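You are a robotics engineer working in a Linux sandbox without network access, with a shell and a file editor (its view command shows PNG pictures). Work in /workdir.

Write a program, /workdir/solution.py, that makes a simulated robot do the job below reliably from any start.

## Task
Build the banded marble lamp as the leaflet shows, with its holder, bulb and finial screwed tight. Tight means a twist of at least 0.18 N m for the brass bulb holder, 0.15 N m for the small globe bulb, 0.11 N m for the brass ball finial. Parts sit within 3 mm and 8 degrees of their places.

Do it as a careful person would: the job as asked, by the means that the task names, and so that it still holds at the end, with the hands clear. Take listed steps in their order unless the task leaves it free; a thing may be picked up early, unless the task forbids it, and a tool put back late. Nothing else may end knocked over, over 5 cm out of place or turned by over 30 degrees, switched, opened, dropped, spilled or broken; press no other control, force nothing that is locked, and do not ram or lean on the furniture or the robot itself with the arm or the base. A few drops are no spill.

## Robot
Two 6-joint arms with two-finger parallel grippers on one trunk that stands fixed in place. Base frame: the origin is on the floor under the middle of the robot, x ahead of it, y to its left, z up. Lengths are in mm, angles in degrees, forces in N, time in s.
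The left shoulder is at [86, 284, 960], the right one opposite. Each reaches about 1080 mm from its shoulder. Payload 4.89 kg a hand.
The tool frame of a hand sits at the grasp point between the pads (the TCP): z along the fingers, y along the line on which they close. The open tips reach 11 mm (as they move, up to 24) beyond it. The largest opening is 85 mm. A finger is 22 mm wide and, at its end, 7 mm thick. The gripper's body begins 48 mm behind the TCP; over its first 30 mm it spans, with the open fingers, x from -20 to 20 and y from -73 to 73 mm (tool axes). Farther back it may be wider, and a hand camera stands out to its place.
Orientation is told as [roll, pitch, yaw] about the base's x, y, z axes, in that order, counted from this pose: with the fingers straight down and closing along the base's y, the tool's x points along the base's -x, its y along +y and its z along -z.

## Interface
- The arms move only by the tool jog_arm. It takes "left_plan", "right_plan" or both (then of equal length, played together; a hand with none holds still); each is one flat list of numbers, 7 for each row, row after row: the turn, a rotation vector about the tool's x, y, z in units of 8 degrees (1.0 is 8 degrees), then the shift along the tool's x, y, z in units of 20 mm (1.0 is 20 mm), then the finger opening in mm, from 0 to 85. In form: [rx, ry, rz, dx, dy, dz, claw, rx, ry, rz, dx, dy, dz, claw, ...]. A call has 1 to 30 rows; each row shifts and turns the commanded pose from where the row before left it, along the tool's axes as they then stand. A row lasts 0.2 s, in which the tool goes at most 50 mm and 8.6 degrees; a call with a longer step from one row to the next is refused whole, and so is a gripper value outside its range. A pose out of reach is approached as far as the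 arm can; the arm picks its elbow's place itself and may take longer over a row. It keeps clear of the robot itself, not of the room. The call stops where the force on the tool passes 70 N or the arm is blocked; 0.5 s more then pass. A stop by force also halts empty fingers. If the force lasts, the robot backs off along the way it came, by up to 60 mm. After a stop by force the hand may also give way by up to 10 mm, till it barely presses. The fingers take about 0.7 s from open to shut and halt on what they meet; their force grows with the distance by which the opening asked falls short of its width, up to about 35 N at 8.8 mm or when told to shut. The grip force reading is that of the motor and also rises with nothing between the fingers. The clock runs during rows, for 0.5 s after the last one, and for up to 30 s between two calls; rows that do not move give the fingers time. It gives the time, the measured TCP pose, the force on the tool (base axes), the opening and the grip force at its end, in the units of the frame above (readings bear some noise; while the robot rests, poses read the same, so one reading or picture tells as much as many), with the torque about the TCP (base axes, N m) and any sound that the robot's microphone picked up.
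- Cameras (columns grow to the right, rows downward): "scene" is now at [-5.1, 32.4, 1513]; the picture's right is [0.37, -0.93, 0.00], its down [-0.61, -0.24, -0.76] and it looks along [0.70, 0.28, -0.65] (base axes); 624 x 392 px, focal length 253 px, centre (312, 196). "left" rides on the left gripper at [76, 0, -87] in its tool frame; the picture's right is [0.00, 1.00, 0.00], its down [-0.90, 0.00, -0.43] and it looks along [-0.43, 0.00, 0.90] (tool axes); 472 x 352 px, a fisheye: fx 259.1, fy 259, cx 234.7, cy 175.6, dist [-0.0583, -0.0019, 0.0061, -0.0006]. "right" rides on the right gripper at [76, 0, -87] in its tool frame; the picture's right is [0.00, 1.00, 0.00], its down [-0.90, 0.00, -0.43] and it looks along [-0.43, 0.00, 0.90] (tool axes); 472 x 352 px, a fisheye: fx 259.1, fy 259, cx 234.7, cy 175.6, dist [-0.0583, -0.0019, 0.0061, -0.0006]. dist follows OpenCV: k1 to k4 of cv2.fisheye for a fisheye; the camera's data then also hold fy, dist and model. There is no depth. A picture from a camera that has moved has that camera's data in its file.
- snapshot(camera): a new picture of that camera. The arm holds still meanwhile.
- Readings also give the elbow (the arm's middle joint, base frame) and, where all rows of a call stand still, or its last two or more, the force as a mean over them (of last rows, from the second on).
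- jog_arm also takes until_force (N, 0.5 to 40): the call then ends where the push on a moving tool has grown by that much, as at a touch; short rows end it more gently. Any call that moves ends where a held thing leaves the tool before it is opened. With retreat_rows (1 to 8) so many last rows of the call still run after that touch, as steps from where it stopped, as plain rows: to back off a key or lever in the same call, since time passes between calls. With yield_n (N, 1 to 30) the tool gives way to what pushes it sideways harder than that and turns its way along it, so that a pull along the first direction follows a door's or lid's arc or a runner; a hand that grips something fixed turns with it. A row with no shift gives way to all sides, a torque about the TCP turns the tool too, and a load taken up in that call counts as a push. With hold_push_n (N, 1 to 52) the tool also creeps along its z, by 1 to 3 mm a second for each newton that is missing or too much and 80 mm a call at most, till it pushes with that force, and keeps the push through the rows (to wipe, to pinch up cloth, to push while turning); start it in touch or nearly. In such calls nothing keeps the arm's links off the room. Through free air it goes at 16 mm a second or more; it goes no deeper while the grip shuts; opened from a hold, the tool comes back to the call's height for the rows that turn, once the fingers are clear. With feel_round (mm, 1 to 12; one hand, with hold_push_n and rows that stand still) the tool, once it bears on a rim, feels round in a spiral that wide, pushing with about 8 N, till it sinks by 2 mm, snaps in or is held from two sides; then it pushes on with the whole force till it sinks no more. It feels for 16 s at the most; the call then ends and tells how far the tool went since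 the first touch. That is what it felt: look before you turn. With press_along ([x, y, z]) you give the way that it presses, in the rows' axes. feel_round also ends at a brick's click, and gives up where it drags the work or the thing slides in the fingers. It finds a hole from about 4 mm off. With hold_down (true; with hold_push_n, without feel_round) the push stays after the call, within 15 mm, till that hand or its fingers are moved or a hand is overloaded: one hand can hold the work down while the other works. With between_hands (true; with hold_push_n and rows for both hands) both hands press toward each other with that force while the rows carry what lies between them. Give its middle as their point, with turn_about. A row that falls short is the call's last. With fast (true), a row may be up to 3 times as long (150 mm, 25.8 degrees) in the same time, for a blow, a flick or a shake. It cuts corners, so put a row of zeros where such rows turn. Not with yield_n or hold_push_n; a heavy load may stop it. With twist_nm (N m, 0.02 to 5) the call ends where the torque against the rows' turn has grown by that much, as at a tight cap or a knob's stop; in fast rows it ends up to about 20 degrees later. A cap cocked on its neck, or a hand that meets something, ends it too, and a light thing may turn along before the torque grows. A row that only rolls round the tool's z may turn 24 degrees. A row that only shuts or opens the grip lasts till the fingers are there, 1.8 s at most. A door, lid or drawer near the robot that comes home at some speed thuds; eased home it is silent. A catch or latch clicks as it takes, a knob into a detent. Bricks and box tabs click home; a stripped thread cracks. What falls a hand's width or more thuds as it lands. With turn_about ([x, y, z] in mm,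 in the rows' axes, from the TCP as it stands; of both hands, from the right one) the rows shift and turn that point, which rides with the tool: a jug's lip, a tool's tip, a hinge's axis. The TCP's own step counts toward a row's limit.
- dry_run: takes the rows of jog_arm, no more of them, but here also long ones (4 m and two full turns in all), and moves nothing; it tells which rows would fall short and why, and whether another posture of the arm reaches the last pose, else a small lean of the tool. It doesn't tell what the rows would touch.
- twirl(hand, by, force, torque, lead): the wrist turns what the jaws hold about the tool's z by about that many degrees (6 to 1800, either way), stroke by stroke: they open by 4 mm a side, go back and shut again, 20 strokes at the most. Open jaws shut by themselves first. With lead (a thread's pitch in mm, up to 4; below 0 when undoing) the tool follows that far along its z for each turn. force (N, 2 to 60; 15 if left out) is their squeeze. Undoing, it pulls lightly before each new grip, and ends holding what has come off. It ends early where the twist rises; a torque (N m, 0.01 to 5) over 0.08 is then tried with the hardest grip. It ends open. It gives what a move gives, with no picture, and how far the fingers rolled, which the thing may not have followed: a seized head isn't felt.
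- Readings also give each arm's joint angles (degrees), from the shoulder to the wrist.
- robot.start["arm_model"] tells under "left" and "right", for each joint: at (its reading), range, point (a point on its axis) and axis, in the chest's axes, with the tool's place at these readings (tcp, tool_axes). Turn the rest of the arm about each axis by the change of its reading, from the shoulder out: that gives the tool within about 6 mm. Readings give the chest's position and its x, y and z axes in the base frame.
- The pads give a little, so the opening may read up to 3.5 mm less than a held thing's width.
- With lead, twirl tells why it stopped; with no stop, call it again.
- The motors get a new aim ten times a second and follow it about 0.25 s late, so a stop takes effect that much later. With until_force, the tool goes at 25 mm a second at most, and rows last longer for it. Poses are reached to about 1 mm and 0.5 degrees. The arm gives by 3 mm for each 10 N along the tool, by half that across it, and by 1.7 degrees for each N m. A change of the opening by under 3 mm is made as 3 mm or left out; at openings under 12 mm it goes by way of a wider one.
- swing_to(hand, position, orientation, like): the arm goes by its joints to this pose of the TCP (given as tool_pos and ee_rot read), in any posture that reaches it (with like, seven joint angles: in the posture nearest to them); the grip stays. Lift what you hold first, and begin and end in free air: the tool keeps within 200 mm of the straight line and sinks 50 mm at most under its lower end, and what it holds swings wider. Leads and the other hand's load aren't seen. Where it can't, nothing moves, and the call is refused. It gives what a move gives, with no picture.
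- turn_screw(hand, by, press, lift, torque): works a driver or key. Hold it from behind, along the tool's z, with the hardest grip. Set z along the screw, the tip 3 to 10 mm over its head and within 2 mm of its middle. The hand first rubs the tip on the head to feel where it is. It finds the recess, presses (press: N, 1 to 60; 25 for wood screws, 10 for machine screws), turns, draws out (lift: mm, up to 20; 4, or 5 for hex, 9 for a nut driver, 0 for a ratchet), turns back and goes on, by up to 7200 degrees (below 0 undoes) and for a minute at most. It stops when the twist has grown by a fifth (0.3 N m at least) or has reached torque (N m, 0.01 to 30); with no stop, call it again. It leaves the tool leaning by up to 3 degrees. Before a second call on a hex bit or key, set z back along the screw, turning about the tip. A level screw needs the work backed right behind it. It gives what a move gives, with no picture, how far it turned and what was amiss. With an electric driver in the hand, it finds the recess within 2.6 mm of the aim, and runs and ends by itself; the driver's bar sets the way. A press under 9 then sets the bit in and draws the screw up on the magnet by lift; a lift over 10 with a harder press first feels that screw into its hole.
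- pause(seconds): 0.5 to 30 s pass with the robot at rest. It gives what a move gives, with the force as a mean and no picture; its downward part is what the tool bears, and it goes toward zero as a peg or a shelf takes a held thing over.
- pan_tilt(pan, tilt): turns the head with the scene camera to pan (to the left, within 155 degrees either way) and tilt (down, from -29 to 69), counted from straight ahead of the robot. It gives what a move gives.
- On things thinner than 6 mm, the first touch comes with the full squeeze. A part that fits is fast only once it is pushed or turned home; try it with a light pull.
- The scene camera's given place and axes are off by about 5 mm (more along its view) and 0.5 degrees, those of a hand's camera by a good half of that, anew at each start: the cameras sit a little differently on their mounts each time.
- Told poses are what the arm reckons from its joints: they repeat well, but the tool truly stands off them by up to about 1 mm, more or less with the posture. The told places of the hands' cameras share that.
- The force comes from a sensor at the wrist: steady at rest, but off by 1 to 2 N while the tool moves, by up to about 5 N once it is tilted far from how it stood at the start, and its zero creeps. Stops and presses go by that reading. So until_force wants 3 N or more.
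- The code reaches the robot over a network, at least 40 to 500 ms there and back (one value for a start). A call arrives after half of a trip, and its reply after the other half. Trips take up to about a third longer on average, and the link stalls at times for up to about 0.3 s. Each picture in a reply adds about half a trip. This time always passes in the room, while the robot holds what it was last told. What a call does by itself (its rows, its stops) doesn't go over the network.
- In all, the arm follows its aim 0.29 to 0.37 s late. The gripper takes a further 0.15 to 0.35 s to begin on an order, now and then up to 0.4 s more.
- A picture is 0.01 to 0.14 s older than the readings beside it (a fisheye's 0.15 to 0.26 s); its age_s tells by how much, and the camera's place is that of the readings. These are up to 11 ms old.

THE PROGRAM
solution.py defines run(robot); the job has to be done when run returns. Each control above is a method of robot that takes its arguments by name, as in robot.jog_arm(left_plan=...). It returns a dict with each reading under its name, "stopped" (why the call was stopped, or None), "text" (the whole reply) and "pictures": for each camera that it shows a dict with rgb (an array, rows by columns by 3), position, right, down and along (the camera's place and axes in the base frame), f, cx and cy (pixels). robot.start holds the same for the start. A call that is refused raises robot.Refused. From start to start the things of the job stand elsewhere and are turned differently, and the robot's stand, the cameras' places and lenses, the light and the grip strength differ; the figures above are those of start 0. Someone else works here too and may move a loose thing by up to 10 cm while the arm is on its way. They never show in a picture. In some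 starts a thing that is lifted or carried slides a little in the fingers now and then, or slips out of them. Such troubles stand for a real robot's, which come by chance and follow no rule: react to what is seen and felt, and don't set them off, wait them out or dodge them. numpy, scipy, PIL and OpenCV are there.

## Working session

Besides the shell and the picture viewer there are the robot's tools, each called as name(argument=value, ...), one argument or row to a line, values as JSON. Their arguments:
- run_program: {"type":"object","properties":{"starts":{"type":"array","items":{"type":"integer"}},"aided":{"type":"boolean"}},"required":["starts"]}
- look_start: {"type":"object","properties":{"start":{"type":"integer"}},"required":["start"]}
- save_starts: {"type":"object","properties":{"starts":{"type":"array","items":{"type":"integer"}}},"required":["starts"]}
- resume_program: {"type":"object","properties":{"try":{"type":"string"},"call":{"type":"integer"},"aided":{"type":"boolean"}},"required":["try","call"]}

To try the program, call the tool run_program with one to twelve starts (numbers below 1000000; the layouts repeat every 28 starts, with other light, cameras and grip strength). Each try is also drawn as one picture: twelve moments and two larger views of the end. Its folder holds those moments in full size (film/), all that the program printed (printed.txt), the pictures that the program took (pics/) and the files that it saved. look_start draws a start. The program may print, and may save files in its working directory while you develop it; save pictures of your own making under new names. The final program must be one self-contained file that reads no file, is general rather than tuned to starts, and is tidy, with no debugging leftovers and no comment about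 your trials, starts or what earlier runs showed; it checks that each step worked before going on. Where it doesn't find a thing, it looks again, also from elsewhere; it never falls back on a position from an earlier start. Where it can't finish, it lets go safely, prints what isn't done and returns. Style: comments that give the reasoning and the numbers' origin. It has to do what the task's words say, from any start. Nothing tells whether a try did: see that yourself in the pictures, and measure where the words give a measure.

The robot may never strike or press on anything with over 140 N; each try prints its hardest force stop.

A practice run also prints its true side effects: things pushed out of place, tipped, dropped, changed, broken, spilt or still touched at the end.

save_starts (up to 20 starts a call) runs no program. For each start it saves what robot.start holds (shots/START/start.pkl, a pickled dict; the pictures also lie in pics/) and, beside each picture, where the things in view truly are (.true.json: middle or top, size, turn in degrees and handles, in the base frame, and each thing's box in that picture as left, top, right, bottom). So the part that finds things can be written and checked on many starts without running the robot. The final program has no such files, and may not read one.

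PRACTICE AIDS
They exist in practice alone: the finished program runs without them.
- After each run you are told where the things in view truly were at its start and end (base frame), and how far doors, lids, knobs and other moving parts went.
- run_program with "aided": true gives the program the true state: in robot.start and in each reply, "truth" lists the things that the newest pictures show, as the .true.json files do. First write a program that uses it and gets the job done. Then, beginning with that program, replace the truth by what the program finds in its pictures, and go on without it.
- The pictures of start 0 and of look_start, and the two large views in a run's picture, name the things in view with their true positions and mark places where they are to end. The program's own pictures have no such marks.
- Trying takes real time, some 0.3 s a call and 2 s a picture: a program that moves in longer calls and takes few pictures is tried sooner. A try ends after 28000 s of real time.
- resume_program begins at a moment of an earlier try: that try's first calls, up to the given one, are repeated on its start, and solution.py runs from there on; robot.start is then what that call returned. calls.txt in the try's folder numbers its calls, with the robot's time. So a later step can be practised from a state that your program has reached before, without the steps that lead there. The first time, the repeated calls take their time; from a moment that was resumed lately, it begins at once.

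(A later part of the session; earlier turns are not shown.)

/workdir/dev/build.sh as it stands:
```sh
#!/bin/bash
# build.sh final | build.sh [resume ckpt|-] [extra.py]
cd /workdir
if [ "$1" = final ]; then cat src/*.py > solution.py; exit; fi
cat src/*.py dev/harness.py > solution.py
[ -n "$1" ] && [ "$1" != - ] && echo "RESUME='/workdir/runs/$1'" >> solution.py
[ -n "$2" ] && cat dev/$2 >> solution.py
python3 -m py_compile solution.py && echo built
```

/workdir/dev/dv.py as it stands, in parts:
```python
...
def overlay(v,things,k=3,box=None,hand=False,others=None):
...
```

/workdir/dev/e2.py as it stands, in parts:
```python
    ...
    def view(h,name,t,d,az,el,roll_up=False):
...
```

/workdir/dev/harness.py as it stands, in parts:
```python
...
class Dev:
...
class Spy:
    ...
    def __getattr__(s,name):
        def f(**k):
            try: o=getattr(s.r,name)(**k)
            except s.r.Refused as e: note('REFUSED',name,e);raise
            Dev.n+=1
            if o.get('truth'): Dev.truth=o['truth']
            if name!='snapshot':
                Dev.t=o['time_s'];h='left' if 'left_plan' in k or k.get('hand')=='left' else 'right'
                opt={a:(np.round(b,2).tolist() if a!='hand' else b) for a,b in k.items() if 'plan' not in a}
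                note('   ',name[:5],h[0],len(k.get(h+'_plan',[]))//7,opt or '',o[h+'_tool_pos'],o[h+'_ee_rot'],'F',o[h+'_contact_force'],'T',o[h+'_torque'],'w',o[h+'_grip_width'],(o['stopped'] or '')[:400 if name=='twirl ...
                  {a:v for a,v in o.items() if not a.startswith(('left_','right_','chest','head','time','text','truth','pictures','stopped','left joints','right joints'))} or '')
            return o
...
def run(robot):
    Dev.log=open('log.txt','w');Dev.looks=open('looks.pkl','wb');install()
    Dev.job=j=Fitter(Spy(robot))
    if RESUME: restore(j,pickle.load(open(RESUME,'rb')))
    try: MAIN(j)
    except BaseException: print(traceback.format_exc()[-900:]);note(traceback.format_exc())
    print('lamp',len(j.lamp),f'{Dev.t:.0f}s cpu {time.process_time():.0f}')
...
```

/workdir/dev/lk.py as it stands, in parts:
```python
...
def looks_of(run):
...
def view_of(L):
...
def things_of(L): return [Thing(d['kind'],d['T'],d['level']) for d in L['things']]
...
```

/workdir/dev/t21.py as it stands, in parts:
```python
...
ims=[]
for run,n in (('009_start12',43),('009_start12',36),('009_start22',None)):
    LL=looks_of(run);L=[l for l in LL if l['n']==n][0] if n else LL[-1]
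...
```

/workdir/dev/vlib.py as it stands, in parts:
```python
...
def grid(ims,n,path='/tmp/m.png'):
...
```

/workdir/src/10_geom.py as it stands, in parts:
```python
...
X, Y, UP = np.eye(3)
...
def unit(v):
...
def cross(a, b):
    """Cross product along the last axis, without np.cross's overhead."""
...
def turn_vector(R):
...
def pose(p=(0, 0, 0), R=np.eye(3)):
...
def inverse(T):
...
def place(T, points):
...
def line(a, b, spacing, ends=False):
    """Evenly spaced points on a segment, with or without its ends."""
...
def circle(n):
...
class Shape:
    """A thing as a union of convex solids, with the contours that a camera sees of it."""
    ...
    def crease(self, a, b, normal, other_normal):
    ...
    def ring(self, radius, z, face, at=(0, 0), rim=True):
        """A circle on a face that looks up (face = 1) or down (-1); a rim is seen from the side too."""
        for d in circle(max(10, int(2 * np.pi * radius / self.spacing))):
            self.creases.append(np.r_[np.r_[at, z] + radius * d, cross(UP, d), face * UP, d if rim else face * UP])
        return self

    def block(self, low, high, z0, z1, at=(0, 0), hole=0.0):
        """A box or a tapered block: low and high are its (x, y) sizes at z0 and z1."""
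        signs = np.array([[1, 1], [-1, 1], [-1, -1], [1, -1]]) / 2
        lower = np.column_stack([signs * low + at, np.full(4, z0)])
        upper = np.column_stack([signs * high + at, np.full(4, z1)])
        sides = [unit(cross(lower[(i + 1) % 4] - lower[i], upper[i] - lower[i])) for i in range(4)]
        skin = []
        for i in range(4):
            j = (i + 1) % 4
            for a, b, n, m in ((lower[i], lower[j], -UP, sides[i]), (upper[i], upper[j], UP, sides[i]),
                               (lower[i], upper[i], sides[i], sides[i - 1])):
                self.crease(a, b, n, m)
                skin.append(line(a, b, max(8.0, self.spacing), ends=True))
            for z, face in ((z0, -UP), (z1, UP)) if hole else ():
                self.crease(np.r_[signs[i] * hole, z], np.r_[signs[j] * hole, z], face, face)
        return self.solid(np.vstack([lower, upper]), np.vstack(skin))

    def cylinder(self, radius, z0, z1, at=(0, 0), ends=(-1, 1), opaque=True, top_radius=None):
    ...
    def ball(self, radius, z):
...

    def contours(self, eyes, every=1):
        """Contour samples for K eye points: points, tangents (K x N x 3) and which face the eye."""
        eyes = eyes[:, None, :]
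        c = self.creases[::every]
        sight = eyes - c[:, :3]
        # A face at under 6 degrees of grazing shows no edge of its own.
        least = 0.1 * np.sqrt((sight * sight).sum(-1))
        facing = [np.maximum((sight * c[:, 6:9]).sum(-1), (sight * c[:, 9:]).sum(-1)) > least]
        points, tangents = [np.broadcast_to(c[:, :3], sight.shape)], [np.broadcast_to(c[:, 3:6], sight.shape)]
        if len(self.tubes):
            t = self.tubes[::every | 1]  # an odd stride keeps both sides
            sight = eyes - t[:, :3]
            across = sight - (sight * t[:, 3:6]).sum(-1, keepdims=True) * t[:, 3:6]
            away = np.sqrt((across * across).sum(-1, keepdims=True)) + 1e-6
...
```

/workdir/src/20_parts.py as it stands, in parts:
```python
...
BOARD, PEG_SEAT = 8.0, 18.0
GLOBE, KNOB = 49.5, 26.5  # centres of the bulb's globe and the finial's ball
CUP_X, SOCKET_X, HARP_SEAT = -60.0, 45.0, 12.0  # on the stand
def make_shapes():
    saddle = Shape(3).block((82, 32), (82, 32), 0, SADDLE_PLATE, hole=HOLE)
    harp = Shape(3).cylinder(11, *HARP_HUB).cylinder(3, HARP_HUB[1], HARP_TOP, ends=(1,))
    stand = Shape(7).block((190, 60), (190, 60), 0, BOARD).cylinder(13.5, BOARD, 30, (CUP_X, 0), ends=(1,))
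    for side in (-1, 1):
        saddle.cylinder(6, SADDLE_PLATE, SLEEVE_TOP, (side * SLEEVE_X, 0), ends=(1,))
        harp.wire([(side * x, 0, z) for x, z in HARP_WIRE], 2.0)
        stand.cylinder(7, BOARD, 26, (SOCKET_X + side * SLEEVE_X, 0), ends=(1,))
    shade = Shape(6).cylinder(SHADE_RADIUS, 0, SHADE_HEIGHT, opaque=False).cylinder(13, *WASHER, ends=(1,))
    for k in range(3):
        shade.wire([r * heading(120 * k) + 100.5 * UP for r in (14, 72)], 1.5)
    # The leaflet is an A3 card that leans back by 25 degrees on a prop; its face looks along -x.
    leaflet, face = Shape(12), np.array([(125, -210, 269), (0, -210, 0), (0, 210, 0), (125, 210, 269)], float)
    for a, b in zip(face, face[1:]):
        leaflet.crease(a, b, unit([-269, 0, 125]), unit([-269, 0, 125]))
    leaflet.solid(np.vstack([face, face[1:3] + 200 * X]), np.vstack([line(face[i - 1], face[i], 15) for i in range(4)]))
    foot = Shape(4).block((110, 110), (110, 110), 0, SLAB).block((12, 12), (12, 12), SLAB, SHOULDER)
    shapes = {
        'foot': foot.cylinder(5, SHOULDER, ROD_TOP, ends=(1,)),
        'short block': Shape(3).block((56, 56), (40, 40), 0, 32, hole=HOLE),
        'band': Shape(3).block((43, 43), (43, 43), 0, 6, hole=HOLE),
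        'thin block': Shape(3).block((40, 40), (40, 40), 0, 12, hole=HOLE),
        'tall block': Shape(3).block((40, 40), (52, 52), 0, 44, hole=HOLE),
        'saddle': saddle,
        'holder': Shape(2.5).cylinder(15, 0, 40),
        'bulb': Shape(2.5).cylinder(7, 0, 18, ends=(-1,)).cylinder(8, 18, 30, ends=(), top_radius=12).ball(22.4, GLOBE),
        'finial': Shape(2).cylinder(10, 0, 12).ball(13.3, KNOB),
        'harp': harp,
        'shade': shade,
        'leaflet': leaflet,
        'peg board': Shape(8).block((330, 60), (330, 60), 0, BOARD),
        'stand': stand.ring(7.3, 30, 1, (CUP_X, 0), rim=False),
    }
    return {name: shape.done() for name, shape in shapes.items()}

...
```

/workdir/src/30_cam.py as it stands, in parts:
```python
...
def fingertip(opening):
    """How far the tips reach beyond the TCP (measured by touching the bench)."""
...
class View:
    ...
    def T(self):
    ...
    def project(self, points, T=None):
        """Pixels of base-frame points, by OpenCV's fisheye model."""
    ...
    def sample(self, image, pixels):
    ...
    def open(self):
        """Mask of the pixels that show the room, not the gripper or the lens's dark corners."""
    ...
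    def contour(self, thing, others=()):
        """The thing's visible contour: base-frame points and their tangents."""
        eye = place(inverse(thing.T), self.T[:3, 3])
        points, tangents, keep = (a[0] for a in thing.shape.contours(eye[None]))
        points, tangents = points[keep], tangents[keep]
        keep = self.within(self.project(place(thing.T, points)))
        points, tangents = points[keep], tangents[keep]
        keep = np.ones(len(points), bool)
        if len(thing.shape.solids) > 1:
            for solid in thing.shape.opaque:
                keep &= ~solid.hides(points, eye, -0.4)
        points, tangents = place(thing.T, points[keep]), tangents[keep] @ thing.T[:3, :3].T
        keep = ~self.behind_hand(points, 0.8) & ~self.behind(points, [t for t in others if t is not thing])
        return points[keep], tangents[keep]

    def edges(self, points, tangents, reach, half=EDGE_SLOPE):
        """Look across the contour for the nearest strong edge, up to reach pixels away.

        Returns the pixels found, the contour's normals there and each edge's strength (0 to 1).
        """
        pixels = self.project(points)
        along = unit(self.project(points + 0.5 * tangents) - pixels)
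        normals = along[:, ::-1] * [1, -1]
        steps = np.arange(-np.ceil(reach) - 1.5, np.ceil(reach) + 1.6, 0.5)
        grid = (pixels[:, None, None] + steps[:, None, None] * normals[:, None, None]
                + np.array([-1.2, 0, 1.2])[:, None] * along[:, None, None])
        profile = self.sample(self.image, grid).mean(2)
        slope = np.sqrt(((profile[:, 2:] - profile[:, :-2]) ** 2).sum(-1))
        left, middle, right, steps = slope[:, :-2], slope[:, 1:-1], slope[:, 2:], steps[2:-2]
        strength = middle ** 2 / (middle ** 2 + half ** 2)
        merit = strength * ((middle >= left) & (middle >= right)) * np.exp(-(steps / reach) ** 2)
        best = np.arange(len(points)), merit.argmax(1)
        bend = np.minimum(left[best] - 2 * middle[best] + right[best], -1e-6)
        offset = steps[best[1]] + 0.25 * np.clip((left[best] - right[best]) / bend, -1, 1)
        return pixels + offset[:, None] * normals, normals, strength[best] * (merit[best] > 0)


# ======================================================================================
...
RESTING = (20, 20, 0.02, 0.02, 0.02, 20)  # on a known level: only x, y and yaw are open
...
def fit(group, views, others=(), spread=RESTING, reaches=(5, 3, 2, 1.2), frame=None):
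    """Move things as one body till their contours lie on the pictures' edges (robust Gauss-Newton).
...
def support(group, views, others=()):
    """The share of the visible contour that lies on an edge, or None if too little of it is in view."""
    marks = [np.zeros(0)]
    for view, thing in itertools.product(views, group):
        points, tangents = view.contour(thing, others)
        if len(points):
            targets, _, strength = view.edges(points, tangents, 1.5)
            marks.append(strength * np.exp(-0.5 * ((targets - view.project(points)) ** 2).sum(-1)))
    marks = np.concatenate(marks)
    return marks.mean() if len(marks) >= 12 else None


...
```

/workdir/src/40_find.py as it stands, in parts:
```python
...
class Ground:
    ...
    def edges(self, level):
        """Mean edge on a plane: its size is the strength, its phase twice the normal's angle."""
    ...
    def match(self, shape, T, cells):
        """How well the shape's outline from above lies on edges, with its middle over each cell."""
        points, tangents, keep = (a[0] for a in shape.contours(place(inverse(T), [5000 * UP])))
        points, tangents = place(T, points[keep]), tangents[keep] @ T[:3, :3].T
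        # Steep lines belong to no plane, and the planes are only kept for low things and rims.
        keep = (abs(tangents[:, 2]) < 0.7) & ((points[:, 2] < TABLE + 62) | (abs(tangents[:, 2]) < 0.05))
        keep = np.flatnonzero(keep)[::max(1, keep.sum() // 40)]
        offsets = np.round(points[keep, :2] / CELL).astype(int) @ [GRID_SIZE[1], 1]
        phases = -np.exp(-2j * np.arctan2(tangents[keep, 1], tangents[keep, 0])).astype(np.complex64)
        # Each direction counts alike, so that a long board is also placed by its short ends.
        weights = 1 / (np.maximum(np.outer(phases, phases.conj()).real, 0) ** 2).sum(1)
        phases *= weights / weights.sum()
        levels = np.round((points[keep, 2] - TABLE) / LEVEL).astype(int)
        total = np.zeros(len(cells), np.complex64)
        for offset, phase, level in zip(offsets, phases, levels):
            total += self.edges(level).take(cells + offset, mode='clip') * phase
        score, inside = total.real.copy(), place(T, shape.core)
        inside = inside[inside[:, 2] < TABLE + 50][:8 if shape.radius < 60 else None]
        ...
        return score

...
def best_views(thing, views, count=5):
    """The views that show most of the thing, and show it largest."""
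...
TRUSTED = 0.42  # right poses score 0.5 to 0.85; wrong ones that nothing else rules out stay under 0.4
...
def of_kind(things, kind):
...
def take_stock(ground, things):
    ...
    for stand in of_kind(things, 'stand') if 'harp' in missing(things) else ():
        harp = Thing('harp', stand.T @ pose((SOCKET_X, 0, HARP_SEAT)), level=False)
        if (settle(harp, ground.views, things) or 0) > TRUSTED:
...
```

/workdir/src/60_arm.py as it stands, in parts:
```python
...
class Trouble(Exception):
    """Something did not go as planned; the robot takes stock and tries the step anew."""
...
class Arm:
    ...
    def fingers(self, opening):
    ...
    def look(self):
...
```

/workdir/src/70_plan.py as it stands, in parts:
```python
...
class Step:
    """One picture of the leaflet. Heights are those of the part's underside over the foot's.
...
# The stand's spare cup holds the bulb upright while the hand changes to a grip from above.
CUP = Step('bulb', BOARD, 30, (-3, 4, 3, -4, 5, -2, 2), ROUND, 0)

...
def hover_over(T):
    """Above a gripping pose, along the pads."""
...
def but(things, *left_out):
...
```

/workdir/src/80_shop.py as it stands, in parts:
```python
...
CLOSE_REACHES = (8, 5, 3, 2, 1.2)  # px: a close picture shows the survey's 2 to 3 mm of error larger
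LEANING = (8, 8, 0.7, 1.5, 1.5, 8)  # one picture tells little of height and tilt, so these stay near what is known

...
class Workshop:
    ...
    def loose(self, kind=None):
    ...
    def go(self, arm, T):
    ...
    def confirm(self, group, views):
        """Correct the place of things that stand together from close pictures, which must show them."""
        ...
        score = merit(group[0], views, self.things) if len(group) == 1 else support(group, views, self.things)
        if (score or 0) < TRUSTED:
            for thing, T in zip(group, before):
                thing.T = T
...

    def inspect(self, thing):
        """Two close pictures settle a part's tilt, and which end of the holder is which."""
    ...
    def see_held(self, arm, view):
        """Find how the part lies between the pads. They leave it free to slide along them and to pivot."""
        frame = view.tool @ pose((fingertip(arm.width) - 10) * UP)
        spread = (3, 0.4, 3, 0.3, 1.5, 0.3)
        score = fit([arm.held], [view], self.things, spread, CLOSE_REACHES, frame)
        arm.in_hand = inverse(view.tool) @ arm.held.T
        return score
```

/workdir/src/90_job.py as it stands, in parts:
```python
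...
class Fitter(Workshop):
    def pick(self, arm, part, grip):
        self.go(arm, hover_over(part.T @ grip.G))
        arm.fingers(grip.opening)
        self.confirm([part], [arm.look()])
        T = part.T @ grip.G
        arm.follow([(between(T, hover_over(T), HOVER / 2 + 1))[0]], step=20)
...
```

View /tmp/m.png

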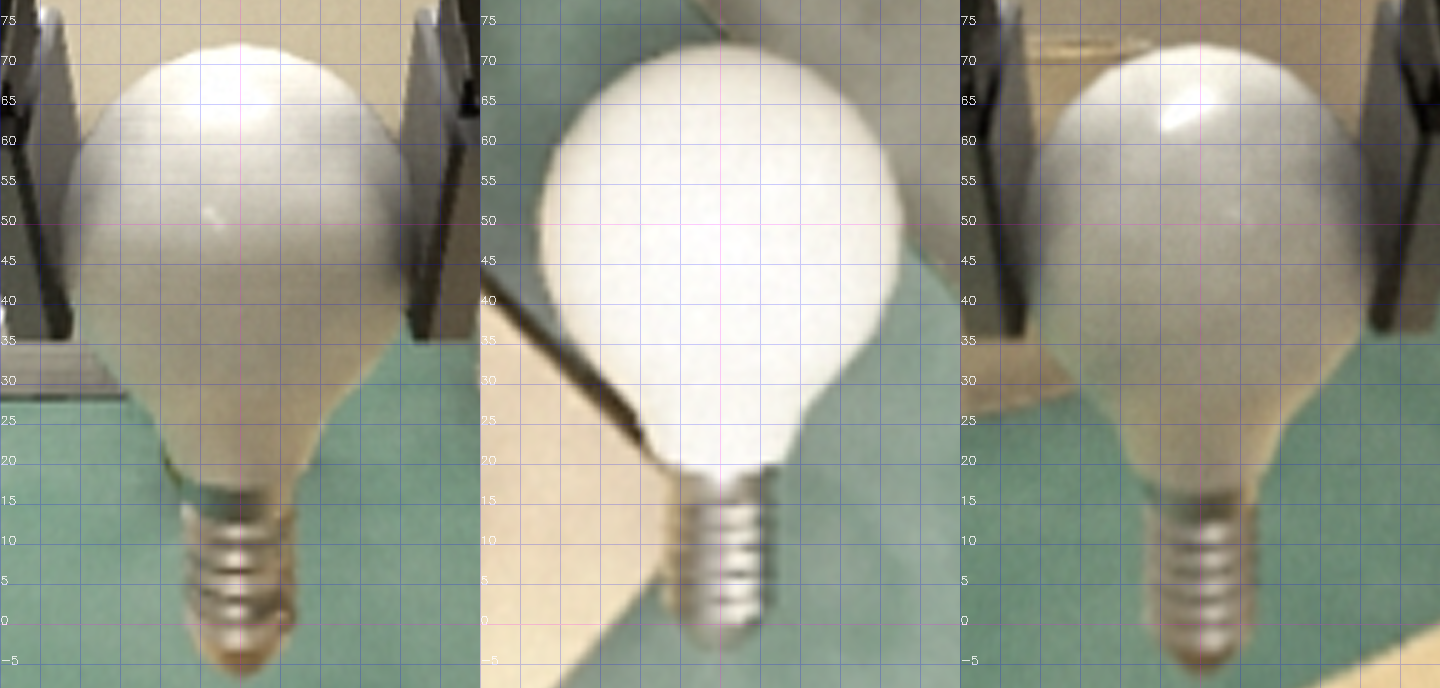

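```bash
cd /workdir; python3 - <<'E'
p='src/10_geom.py';s=open(p).read()
s=s.replace('''                self.crease(np.r_[signs[i] * hole, z], np.r_[signs[j] * hole, z], face, face)
''','''                self.crease(np.r_[signs[i] * hole, z], np.r_[signs[j] * hole, z], face, face - 0.01 * sides[i])
''')
s=s.replace("d if rim else face * UP])","d if rim else face * UP - 0.01 * d])")
s=s.replace('''        """Contour samples for K eye points: points, tangents (K x N x 3) and which face the eye."""
        eyes = eyes[:, None, :]
        c = self.creases[::every]
        sight = eyes - c[:, :3]
''','''        """Contour samples for an eye point, and tangents that keep the thing on their right in a picture."""
        c = self.creases
        sight = eye - c[:, :3]
''')
a=s.index("    def contours(self");
s=s[:a]+'''    def contours(self, eye):
        """Samples of the contour seen from a point, with tangents that have the thing on their right."""
        c = self.creases
        sight = eye - c[:, :3]
        first, second = (sight * c[:, 6:9]).sum(1), (sight * c[:, 9:]).sum(1)
        # A face at under 6 degrees of grazing shows no edge of its own.
        facing = np.maximum(first, second) > 0.1 * np.linalg.norm(sight, axis=1)
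        nearer = np.where((first > second)[:, None], c[:, 6:9], c[:, 9:])
        outward = c[:, 6:9] + c[:, 9:]
        found = [(c[:, :3], c[:, 3:6], outward - (outward * nearer).sum(1, keepdims=True) * nearer, facing)]
        if len(self.tubes):
            t = self.tubes
            sight = eye - t[:, :3]
            across = sight - (sight * t[:, 3:6]).sum(1, keepdims=True) * t[:, 3:6]
            away = np.linalg.norm(across, axis=1, keepdims=True) + 1e-6
            s = np.minimum(t[:, 6:7] / away, 1)
            outward = (s * across + np.sqrt(1 - s * s) * t[:, 7:] * cross(t[:, 3:6], across)) / away
            found.append((t[:, :3] + t[:, 6:7] * outward, t[:, 3:6], outward, away[:, 0] > t[:, 6] + 0.15 * np.linalg.norm(sight, axis=1)))
        if len(self.balls):
            b = self.balls
            away = np.linalg.norm(eye - b[:, :3], axis=1, keepdims=True)
            sight = (eye - b[:, :3]) / away
            first = unit(cross(sight, np.array([0.01, 0.02, 1.0])))
            outward = b[:, 4:5] * first + b[:, 5:6] * cross(sight, first)
            s = np.minimum(b[:, 3:4] / away, 1)
            points = b[:, :3] + b[:, 3:4] * (s * sight + np.sqrt(1 - s * s) * outward)
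            found.append((points, cross(sight, outward), outward, np.ones(len(b), bool)))
        points, tangents, outward, keep = map(np.concatenate, zip(*found))
        sense = np.where((cross(eye - points, tangents) * outward).sum(1) > 0, 1, -1)
        return points[keep], (tangents * sense[:, None])[keep]


'''
open(p,'w').write(s)

p='src/30_cam.py';s=open(p).read()
s=s.replace('''        points, tangents, keep = (a[0] for a in thing.shape.contours(eye[None]))
        points, tangents = points[keep], tangents[keep]
''','''        points, tangents = thing.shape.contours(eye)
''')
s=s.replace('''        Returns the pixels found, the contour's normals there and each edge's strength (0 to 1).
''','''        Returns the pixels found, the contour's outward normals there and each edge's strength (0 to 1).
''')
s=s.replace('''        merit = strength * ((middle >= left) & (middle >= right)) * np.exp(-(steps / reach) ** 2)
''','''        merit = strength * ((middle >= left) & (middle >= right)) * np.exp(-(steps / reach) ** 2)
        if reach > 2:
            # No part is green: an edge with bench just outside it outranks highlights, shadows and the far side.
            green = self.sample(self.green, grid[:, :, 1])
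            inside, outside = np.pad(green, ((0, 0), (1, 0)), 'edge')[:, :-5], np.pad(green, ((0, 0), (0, 1)), 'edge')[:, 5:]
            merit *= (1 - 0.7 * inside) * (1 + 1.5 * outside * (1 - inside))
''')
s=s.replace('''            targets, _, strength = view.edges(points, tangents, 1.5)
            marks.append(strength * np.exp(-0.5 * ((targets - view.project(points)) ** 2).sum(-1)))
''','''            # The shapes are good to 0.8 mm, which close up is more than the pixel that the edges are good to.
            slack = np.clip(0.8 * view.focal[0] / np.linalg.norm(points - view.T[:3, 3], axis=1), 1, 2)
            targets, _, strength = view.edges(points, tangents, min(2, 1.5 * slack.mean()))
            marks.append(strength * np.exp(-0.5 * ((targets - view.project(points)) ** 2).sum(-1) / slack ** 2))
''')
open(p,'w').write(s)

p='src/40_find.py';s=open(p).read()
s=s.replace('''        points, tangents, keep = (a[0] for a in shape.contours(place(inverse(T), [5000 * UP])))
        points, tangents = place(T, points[keep]), tangents[keep] @ T[:3, :3].T
''','''        points, tangents = shape.contours(place(inverse(T), 5000 * UP))
        points, tangents = place(T, points), tangents @ T[:3, :3].T
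''')
open(p,'w').write(s)
p='src/20_parts.py';s=open(p).read()
s=s.replace("""        'bulb': Shape(2.5).cylinder(7, 0, 18, ends=(-1,)).cylinder(8, 18, 30, ends=(), top_radius=12).ball(22.4, GLOBE),
""","""        'bulb': bulb.cylinder(10.5, 26, 35, ends=(), top_radius=18).ball(22.4, GLOBE),
""")
s=s.replace("    shapes = {\n","    bulb = Shape(2.5).cylinder(7, 0, 18, ends=(-1,)).cylinder(7.5, 18, 26, ends=(), top_radius=10.5)\n    shapes = {\n")
open(p,'w').write(s)
E
cd dev; cat > t22.py <<'E'
from lk import *
ims=[]
for run,n,kind in (('009_start0',31,'bulb'),('009_start0',38,'stand'),('009_start12',43,'stand'),('009_start12',43,'harp')):
    L=[l for l in looks_of(run) if l['n']==n][0]
    v=view_of(L);TH=things_of(L);b=of_kind(TH,kind)[0];T0=b.T
    print(fit([b],[v],TH,RESTING if b.level else LEANING,CLOSE_REACHES),b.T[:3,3]-T0[:3,3],turn_vector(b.T[:3,:3]@T0[:3,:3].T))
    im=overlay(v,[],2);P,Tg=v.contour(b,TH);tg,nm,st=v.edges(P,Tg,3)
    for u,d in zip(v.project(P),nm): cv2.line(im,tuple((u*2+.5).astype(int).tolist()),tuple(((u+3*d)*2+.5).astype(int).tolist()),(255,0,0))
    ims.append(im)
grid(ims,2)
E
python3 t22.py
```

```text
0.6313561148553412 [-0.44 -3.2  -0.  ] [ 0.   -0.   -3.97]
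0.3823015076678763 [ 0.18  0.51 -0.  ] [ 0.   -0.   -0.07]
0.4309838156232876 [-0.26  0.84  0.  ] [ 0.   -0.    0.61]
0.7796701726719265 [-1.07  0.75  0.47] [0.01 0.37 2.43]
```

View /tmp/m.png

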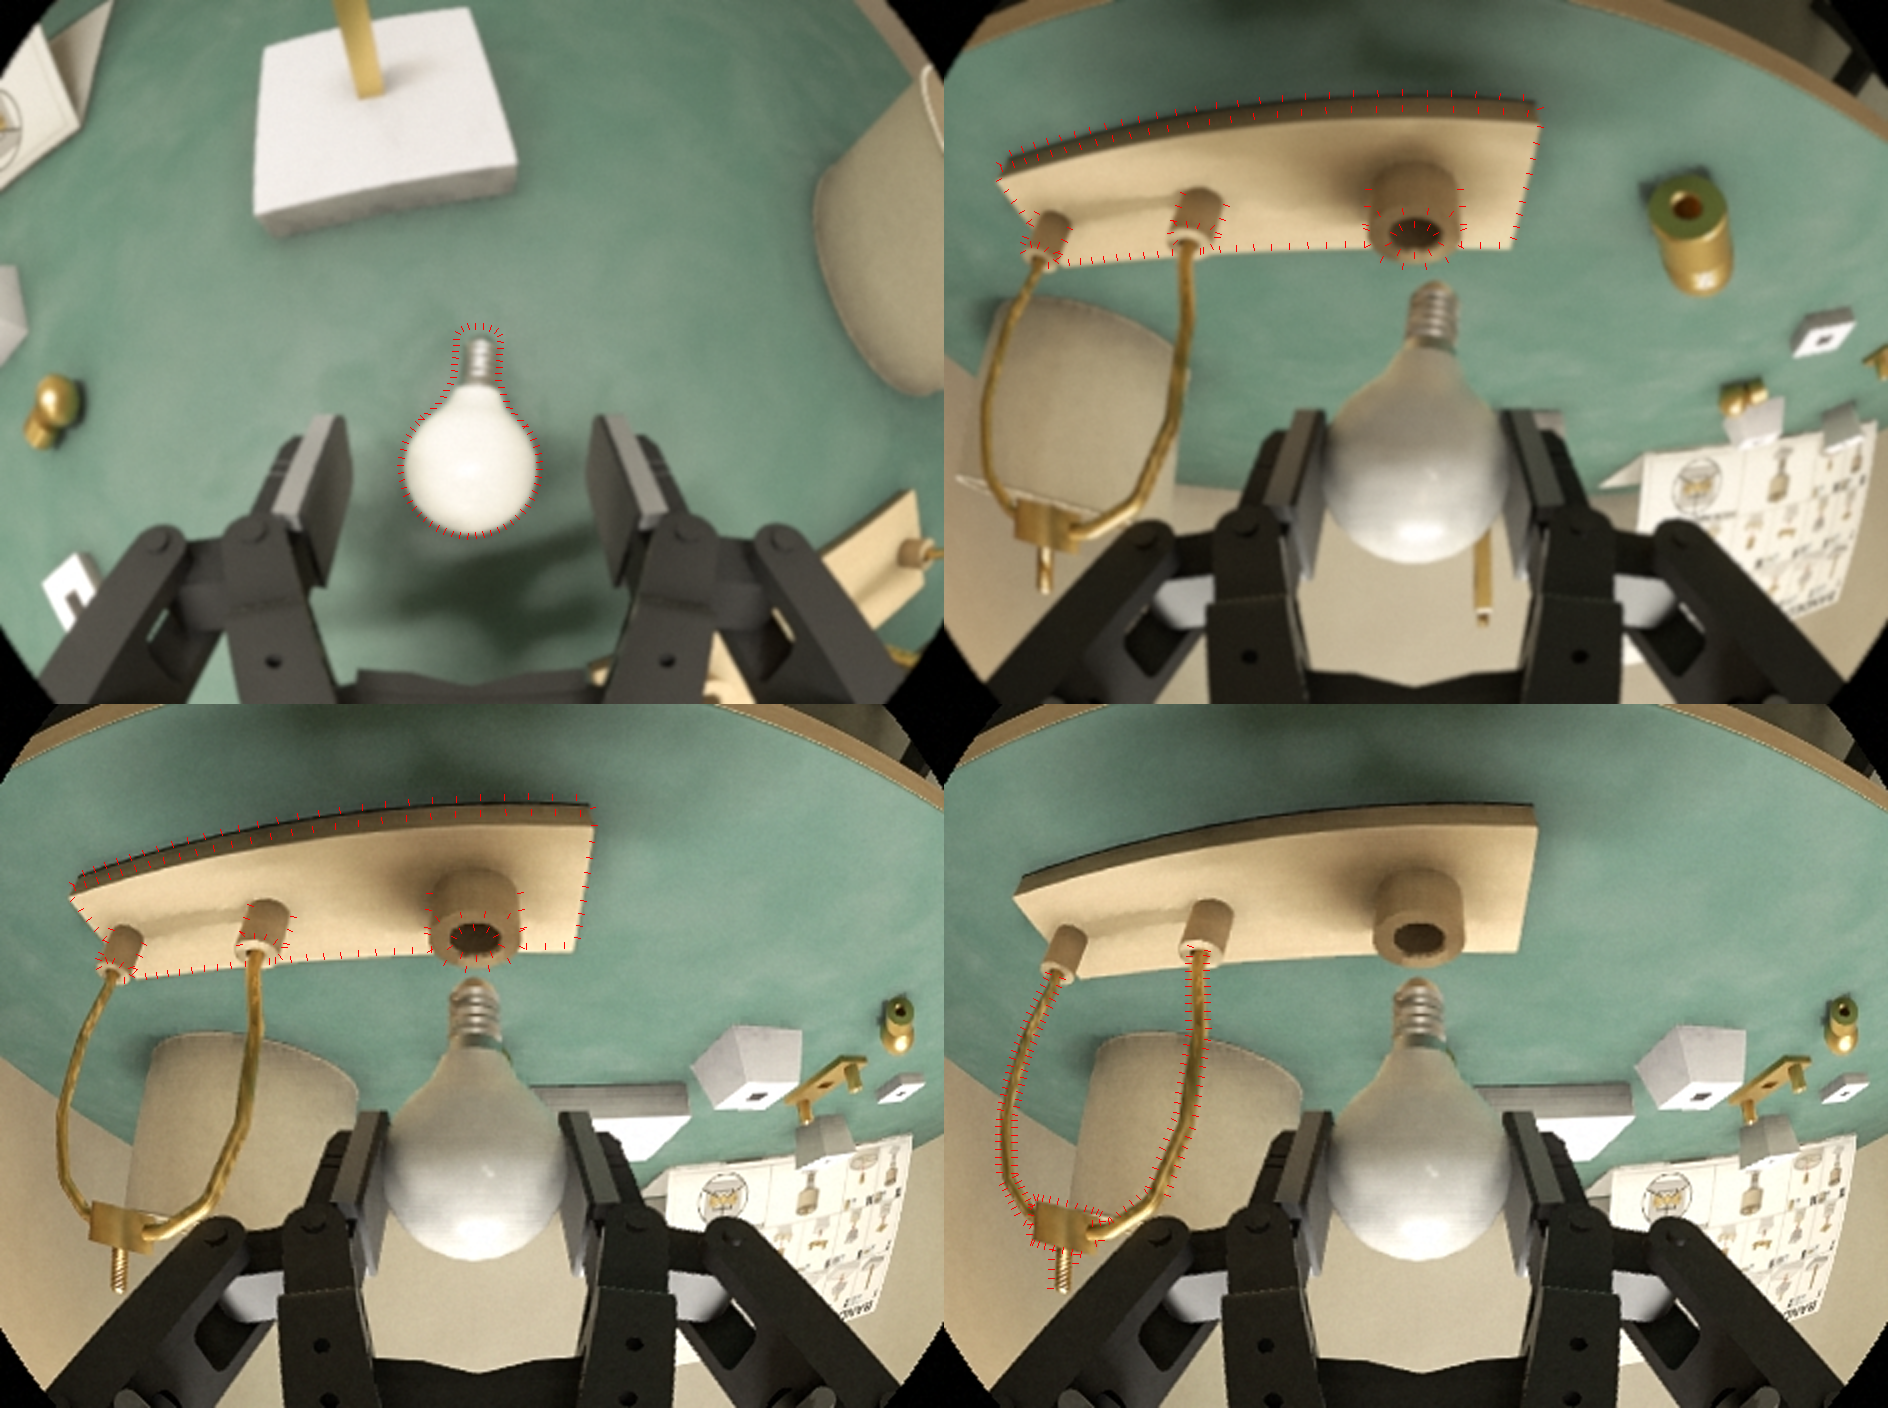

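```bash
cd /workdir/dev; cat > t22.py <<'E'
from lk import *
L=[l for l in looks_of('009_start12') if l['n']==43][0]
v=view_of(L);TH=things_of(L);b=of_kind(TH,'stand')[0]
fit([b],[v],TH,RESTING,CLOSE_REACHES)
k=6;im=overlay(v,[],k);P,Tg=v.contour(b,TH);tg,nm,st=v.edges(P,Tg,3)
for u,t,s in zip(v.project(P),tg,st):
    cv2.circle(im,tuple(((u+.5)*k).astype(int).tolist()),2,(255,0,0),-1);cv2.circle(im,tuple(((t+.5)*k).astype(int).tolist()),2,(0,0,255) if s>.5 else (0,255,255),-1)
grid([im[250:900,150:1900]],1)
E
python3 t22.py
```

```text
(no output)
```

View /tmp/m.png

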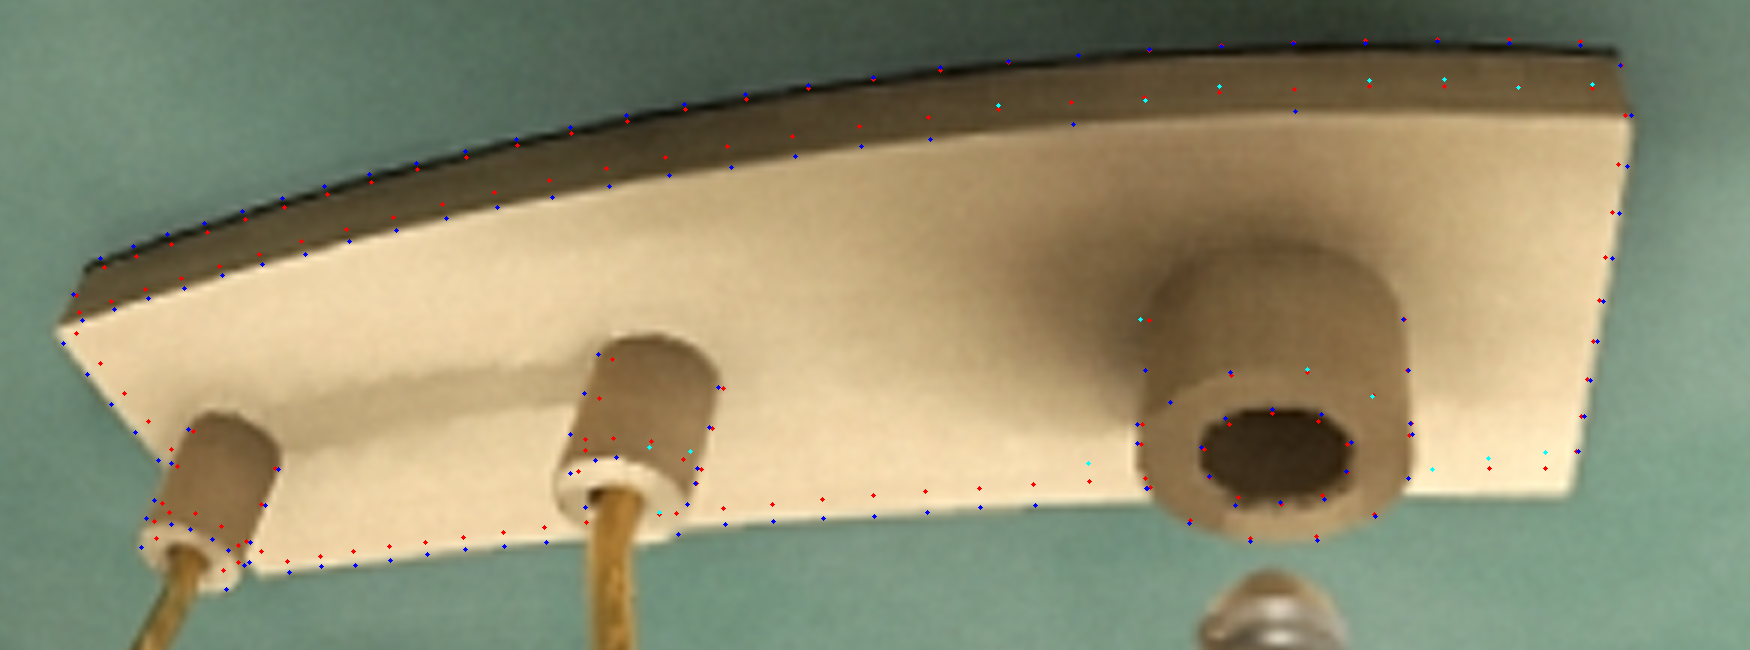

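```bash
cd /workdir; python3 - <<'E'
p='src/20_parts.py';s=open(p).read()
s=s.replace("block((190, 60), (190, 60), 0, BOARD).cylinder(13.5, BOARD, 30, (CUP_X, 0), ends=(1,))","block((190, 60), (190, 60), 0, STAND_SEAT).cylinder(13.5, STAND_SEAT, 30, (CUP_X, 0), ends=(1,))")
s=s.replace("stand.cylinder(7, BOARD, 26,","stand.cylinder(7, STAND_SEAT, 30,").replace("HARP_SEAT","STAND_SEAT").replace("stand = Shape(7)","stand = Shape(5)")
open(p,'w').write(s)
p='src/40_find.py';s=open(p).read();s=s.replace("HARP_SEAT","STAND_SEAT");open(p,'w').write(s)
p='src/70_plan.py';s=open(p).read();s=s.replace("Step('bulb', BOARD, 30,","Step('bulb', STAND_SEAT, 30,");open(p,'w').write(s)

p='src/80_shop.py';s=open(p).read()
s=s.replace('''        if (score or 0) < TRUSTED:
            for thing''','''        if (score or 0) < PRESENT:
            for thing''')
s=s.replace('''LEANING = ''','''PRESENT = 0.3  # close up, a thing in its place scores 0.4 to 0.85, and an empty place under 0.2
LEANING = ''')
s=s.replace('''        frame = view.tool @ pose((fingertip(arm.width) - 10) * UP)
        spread = (3, 0.4, 3, 0.3, 1.5, 0.3)
''','''        frame = view.tool @ pose((fingertip(arm.width) - 10) * UP)
        sideways = 3 if arm.held.kind in ('bulb', 'finial') else 0.3  # a ball can also swivel
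        spread = (3, 0.4, 3, sideways, max(sideways, 1.5), sideways)
''')
s=s.replace('''    def inspect(self, thing):''','''    def vanished(self, view, but_for):
        """Loose things that this picture should show well, and does not."""
        near = [thing for thing in but(self.loose(), *but_for) if thing.kind != 'leaflet' and best_views(thing, [view])
                and np.linalg.norm(thing.middle - view.T[:3, 3]) < 300 + thing.shape.radius]
        shares = [(thing, support([thing], [view], self.things)) for thing in near]
        return [thing for thing, share in shares if share is not None and share < 0.15]

    def inspect(self, thing):''')
open(p,'w').write(s)

p='src/90_job.py';s=open(p).read()
s=s.replace('''        self.go(arm, hover_over(part.T @ grip.G))
        arm.fingers(grip.opening)
        self.confirm([part], [arm.look()])
''','''        arm.opening = grip.opening
        self.go(arm, hover_over(part.T @ grip.G))
        view = arm.look()
        self.confirm([part], [view])
        for thing in self.vanished(view, [part]):
            raise Trouble(f'the {thing.kind} has been moved')
''')
open(p,'w').write(s)
E
cd dev; sed -i 's/HARP_SEAT/STAND_SEAT/' *.py; python3 t22.py; python3 t11.py 0 6 11; python3 - <<'E'
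p='/workdir/dev/harness.py';s=open(p).read()
s=s.replace("            if o.get('truth'): Dev.truth=o['truth']\n","            if o.get('truth'): Dev.truth=o['truth']\n")
s=s.replace("print(traceback.format_exc()[-900:]);","print(traceback.format_exc()[-200:]);")
open(p,'w').write(s)
E
./build.sh
```

```text
0 | 16+1s | MISSING | []
6 | 15+1s | MISSING | [] | bulb 0.51 [ 0.9 -0.2 -0.7] 0
11 | 16+1s | MISSING | [] | saddle 0.73 [ 0.6  0.2 -5. ] -7
built
```

run_program(
  starts=[0,12,22,3],
  aided=true,
)

```text
start 0: the program ran to its end; ended at 363 s after 108 calls; force stops 0; side effects: ml lower is still touched; picture: runs/010_start0/film.png
truly, at the start (base frame, mm): marble lamp foot middle [953.0, 3.0, 821.0], turned -90.0 degrees; short marble block middle [904.0, 267.0, 756.0], turned -154.0 degrees; brass band middle [657.0, 520.0, 761.0], turned -91.0 degrees; thin marble block middle [823.0, 638.0, 746.0], turned -10.0 degrees; brass band middle [656.0, 445.0, 761.0], turned -91.0 degrees; thin marble block middle [742.0, 193.0, 746.0], turned 26.0 degrees; brass band middle [655.0, 370.0, 761.0], turned -91.0 degrees; tall marble block middle [912.0, 435.0, 762.0], turned 153.0 degrees; harp saddle middle [770.0, 358.0, 752.0], turned 90.0 degrees; brass lamp harp middle [680.0, -182.0, 817.0], turned -85.0 degrees; small lampshade middle [853.0, -196.0, 794.0], turned 110.0 degrees; brass bulb holder middle [671.0, 26.0, 755.0], turned 39.0 degrees; small globe bulb middle [799.0, -14.0, 759.0], turned -83.0 degrees; brass ball finial middle [839.0, 190.0, 752.0], turned 123.0 degrees; oak parts stand middle [675.0, -137.0, 755.0], turned -85.0 degrees; oak peg board middle [655.0, 395.0, 751.0], turned -91.0 degrees
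truly, at the end (base frame, mm): marble lamp foot middle [692.0, 58.0, 821.0], turned -92.0 degrees; short marble block middle [692.0, 58.0, 782.0], turned 88.0 degrees; brass band middle [657.0, 520.0, 761.0], turned -91.0 degrees; brass band middle [656.0, 445.0, 761.0], turned -91.0 degrees; thin marble block middle [742.0, 193.0, 746.0], turned 26.0 degrees; brass band middle [655.0, 370.0, 761.0], turned -91.0 degrees; tall marble block middle [912.0, 435.0, 762.0], turned 153.0 degrees; brass lamp harp middle [680.0, -182.0, 817.0], turned -84.0 degrees; small lampshade middle [853.0, -196.0, 794.0], turned 110.0 degrees; brass bulb holder middle [718.0, -349.0, 760.0], turned 151.0 degrees; small globe bulb middle [666.0, -79.0, 788.0], turned 161.0 degrees; brass ball finial middle [839.0, 190.0, 752.0], turned 123.0 degrees; oak parts stand middle [673.0, -138.0, 755.0], turned -84.0 degrees; oak peg board middle [655.0, 395.0, 751.0], turned -91.0 degrees
the short block does not go on; looking again

    ~~~~~~~~~~~~^^
  File "solution.py", line 1889, in g
    try: r=f(s,*a,**k)
           ~^^^^^^^^^^
  File "solution.py", line 1816, in recover
    raise SystemExit('holding')
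SystemExit: holding

lamp 1 362s cpu 28

start 12: the program ran to its end; ended at 202 s after 66 calls; force stops 0; side effects: ml lower is still touched; picture: runs/010_start12/film.png
truly, at the start (base frame, mm): marble lamp foot middle [957.0, 39.0, 821.0], turned -175.0 degrees; short marble block middle [848.0, 110.0, 756.0], turned -92.0 degrees; brass band middle [714.0, 497.0, 761.0], turned -93.0 degrees; thin marble block middle [901.0, 336.0, 746.0], turned 4.0 degrees; brass band middle [710.0, 423.0, 761.0], turned -93.0 degrees; thin marble block middle [846.0, 466.0, 746.0], turned -95.0 degrees; brass band middle [706.0, 348.0, 761.0], turned -93.0 degrees; tall marble block middle [1002.0, 303.0, 762.0], turned 88.0 degrees; harp saddle middle [893.0, 218.0, 752.0], turned 1.0 degrees; brass lamp harp middle [737.0, -166.0, 817.0], turned -85.0 degrees; small lampshade middle [917.0, -205.0, 794.0], turned -99.0 degrees; brass bulb holder middle [864.0, -55.0, 755.0], turned 167.0 degrees; small globe bulb middle [677.0, -46.0, 761.0], turned 133.0 degrees; brass ball finial middle [789.0, 201.0, 752.0], turned -141.0 degrees; oak peg board middle [707.0, 373.0, 751.0], turned -93.0 degrees; oak parts stand middle [732.0, -122.0, 755.0], turned -85.0 degrees
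truly, at the end (base frame, mm): marble lamp foot middle [714.0, 50.0, 821.0], turned -178.0 degrees; short marble block middle [713.0, 50.0, 782.0], turned -87.0 degrees; brass band middle [714.0, 497.0, 761.0], turned -93.0 degrees; thin marble block middle [901.0, 336.0, 746.0], turned 4.0 degrees; brass band middle [710.0, 423.0, 761.0], turned -93.0 degrees; brass band middle [706.0, 348.0, 761.0], turned -93.0 degrees; tall marble block middle [1002.0, 303.0, 762.0], turned 88.0 degrees; harp saddle middle [893.0, 218.0, 752.0], turned 1.0 degrees; brass lamp harp middle [737.0, -166.0, 817.0], turned -85.0 degrees; small lampshade middle [917.0, -205.0, 794.0], turned -99.0 degrees; brass bulb holder middle [864.0, -55.0, 755.0], turned 167.0 degrees; small globe bulb middle [677.0, -46.0, 761.0], turned 133.0 degrees; oak parts stand middle [732.0, -122.0, 755.0], turned -85.0 degrees; oak peg board middle [707.0, 373.0, 751.0], turned -93.0 degrees
the short block does not go on; looking again

    ~~~~~~~~~~~~^^
  File "solution.py", line 1889, in g
    try: r=f(s,*a,**k)
           ~^^^^^^^^^^
  File "solution.py", line 1816, in recover
    raise SystemExit('holding')
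SystemExit: holding

lamp 1 202s cpu 24

start 22: the program ran to its end; ended at 276 s after 86 calls; force stops 0; side effects: ml lower is still touched; picture: runs/010_start22/film.png
truly, at the start (base frame, mm): marble lamp foot middle [877.0, 135.0, 821.0], turned 6.0 degrees; short marble block middle [927.0, 6.0, 756.0], turned -122.0 degrees; brass band middle [668.0, 540.0, 761.0], turned -88.0 degrees; thin marble block middle [762.0, 502.0, 746.0], turned -135.0 degrees; brass band middle [671.0, 465.0, 761.0], turned -88.0 degrees; thin marble block middle [946.0, 532.0, 746.0], turned 43.0 degrees; brass band middle [674.0, 390.0, 761.0], turned -88.0 degrees; tall marble block middle [716.0, 665.0, 762.0], turned -49.0 degrees; harp saddle middle [820.0, 394.0, 752.0], turned -33.0 degrees; brass lamp harp middle [660.0, -256.0, 817.0], turned -99.0 degrees; small lampshade middle [924.0, -243.0, 794.0], turned 150.0 degrees; brass bulb holder middle [843.0, 260.0, 755.0], turned 152.0 degrees; small globe bulb middle [648.0, 139.0, 759.0], turned 148.0 degrees; brass ball finial middle [751.0, 250.0, 752.0], turned 62.0 degrees; oak peg board middle [673.0, 415.0, 751.0], turned -88.0 degrees; oak parts stand middle [666.0, -211.0, 755.0], turned -99.0 degrees
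truly, at the end (base frame, mm): marble lamp foot middle [736.0, 8.0, 821.0], turned 3.0 degrees; short marble block middle [736.0, 8.0, 782.0], turned -175.0 degrees; brass band middle [668.0, 540.0, 761.0], turned -88.0 degrees; thin marble block middle [762.0, 502.0, 746.0], turned -135.0 degrees; brass band middle [671.0, 465.0, 761.0], turned -88.0 degrees; thin marble block middle [946.0, 532.0, 746.0], turned 43.0 degrees; brass band middle [674.0, 390.0, 761.0], turned -88.0 degrees; tall marble block middle [716.0, 665.0, 762.0], turned -49.0 degrees; harp saddle middle [820.0, 394.0, 752.0], turned -33.0 degrees; brass lamp harp middle [659.0, -254.0, 817.0], turned -98.0 degrees; small lampshade middle [924.0, -243.0, 794.0], turned 150.0 degrees; brass bulb holder middle [843.0, 260.0, 755.0], turned 152.0 degrees; small globe bulb middle [672.0, -149.0, 788.0], turned 135.0 degrees; brass ball finial middle [751.0, 250.0, 752.0], turned 62.0 degrees; oak parts stand middle [664.0, -210.0, 755.0], turned -98.0 degrees; oak peg board middle [673.0, 415.0, 751.0], turned -88.0 degrees
the short block does not go on; looking again

    ~~~~~~~~~~~~^^
  File "solution.py", line 1889, in g
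    try: r=f(s,*a,**k)
           ~^^^^^^^^^^
  File "solution.py", line 1816, in recover
    raise SystemExit('holding')
SystemExit: holding

lamp 1 275s cpu 27

start 3: the program ran to its end; ended at 256 s after 81 calls; force stops 0; side effects: ml lower is still touched; picture: runs/010_start3/film.png
truly, at the start (base frame, mm): marble lamp foot middle [859.0, 161.0, 821.0], turned -88.0 degrees; short marble block middle [952.0, 434.0, 756.0], turned -80.0 degrees; brass band middle [713.0, 594.0, 761.0], turned -86.0 degrees; thin marble block middle [820.0, 423.0, 746.0], turned -95.0 degrees; brass band middle [719.0, 519.0, 761.0], turned -86.0 degrees; thin marble block middle [831.0, 567.0, 746.0], turned 108.0 degrees; brass band middle [724.0, 444.0, 761.0], turned -86.0 degrees; tall marble block middle [911.0, 312.0, 762.0], turned 131.0 degrees; harp saddle middle [829.0, 428.0, 764.0], turned -33.0 degrees; brass lamp harp middle [740.0, -286.0, 817.0], turned -92.0 degrees; small lampshade middle [884.0, -19.0, 794.0], turned -58.0 degrees; brass bulb holder middle [718.0, 132.0, 755.0], turned 110.0 degrees; small globe bulb middle [703.0, -127.0, 759.0], turned -84.0 degrees; brass ball finial middle [875.0, -159.0, 752.0], turned 70.0 degrees; oak parts stand middle [740.0, -241.0, 755.0], turned -92.0 degrees; oak peg board middle [722.0, 469.0, 751.0], turned -86.0 degrees
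truly, at the end (base frame, mm): marble lamp foot middle [724.0, -26.0, 821.0], turned -91.0 degrees; short marble block middle [724.0, -26.0, 782.0], turned -91.0 degrees; thin marble block middle [820.0, 423.0, 746.0], turned -95.0 degrees; thin marble block middle [831.0, 567.0, 746.0], turned 108.0 degrees; brass band middle [724.0, 444.0, 761.0], turned -86.0 degrees; tall marble block middle [911.0, 312.0, 762.0], turned 131.0 degrees; harp saddle middle [829.0, 428.0, 764.0], turned -33.0 degrees; brass lamp harp middle [739.0, -285.0, 817.0], turned -91.0 degrees; small lampshade middle [884.0, -19.0, 794.0], turned -58.0 degrees; brass bulb holder middle [718.0, 132.0, 755.0], turned 110.0 degrees; small globe bulb middle [739.0, -180.0, 788.0], turned -172.0 degrees; brass ball finial middle [875.0, -159.0, 752.0], turned 70.0 degrees; oak parts stand middle [738.0, -240.0, 755.0], turned -91.0 degrees
the short block does not go on; looking again

    ~~~~~~~~~~~~^^
  File "solution.py", line 1889, in g
    try: r=f(s,*a,**k)
           ~^^^^^^^^^^
  File "solution.py", line 1816, in recover
    raise SystemExit('holding')
SystemExit: holding

lamp 1 256s cpu 26
```

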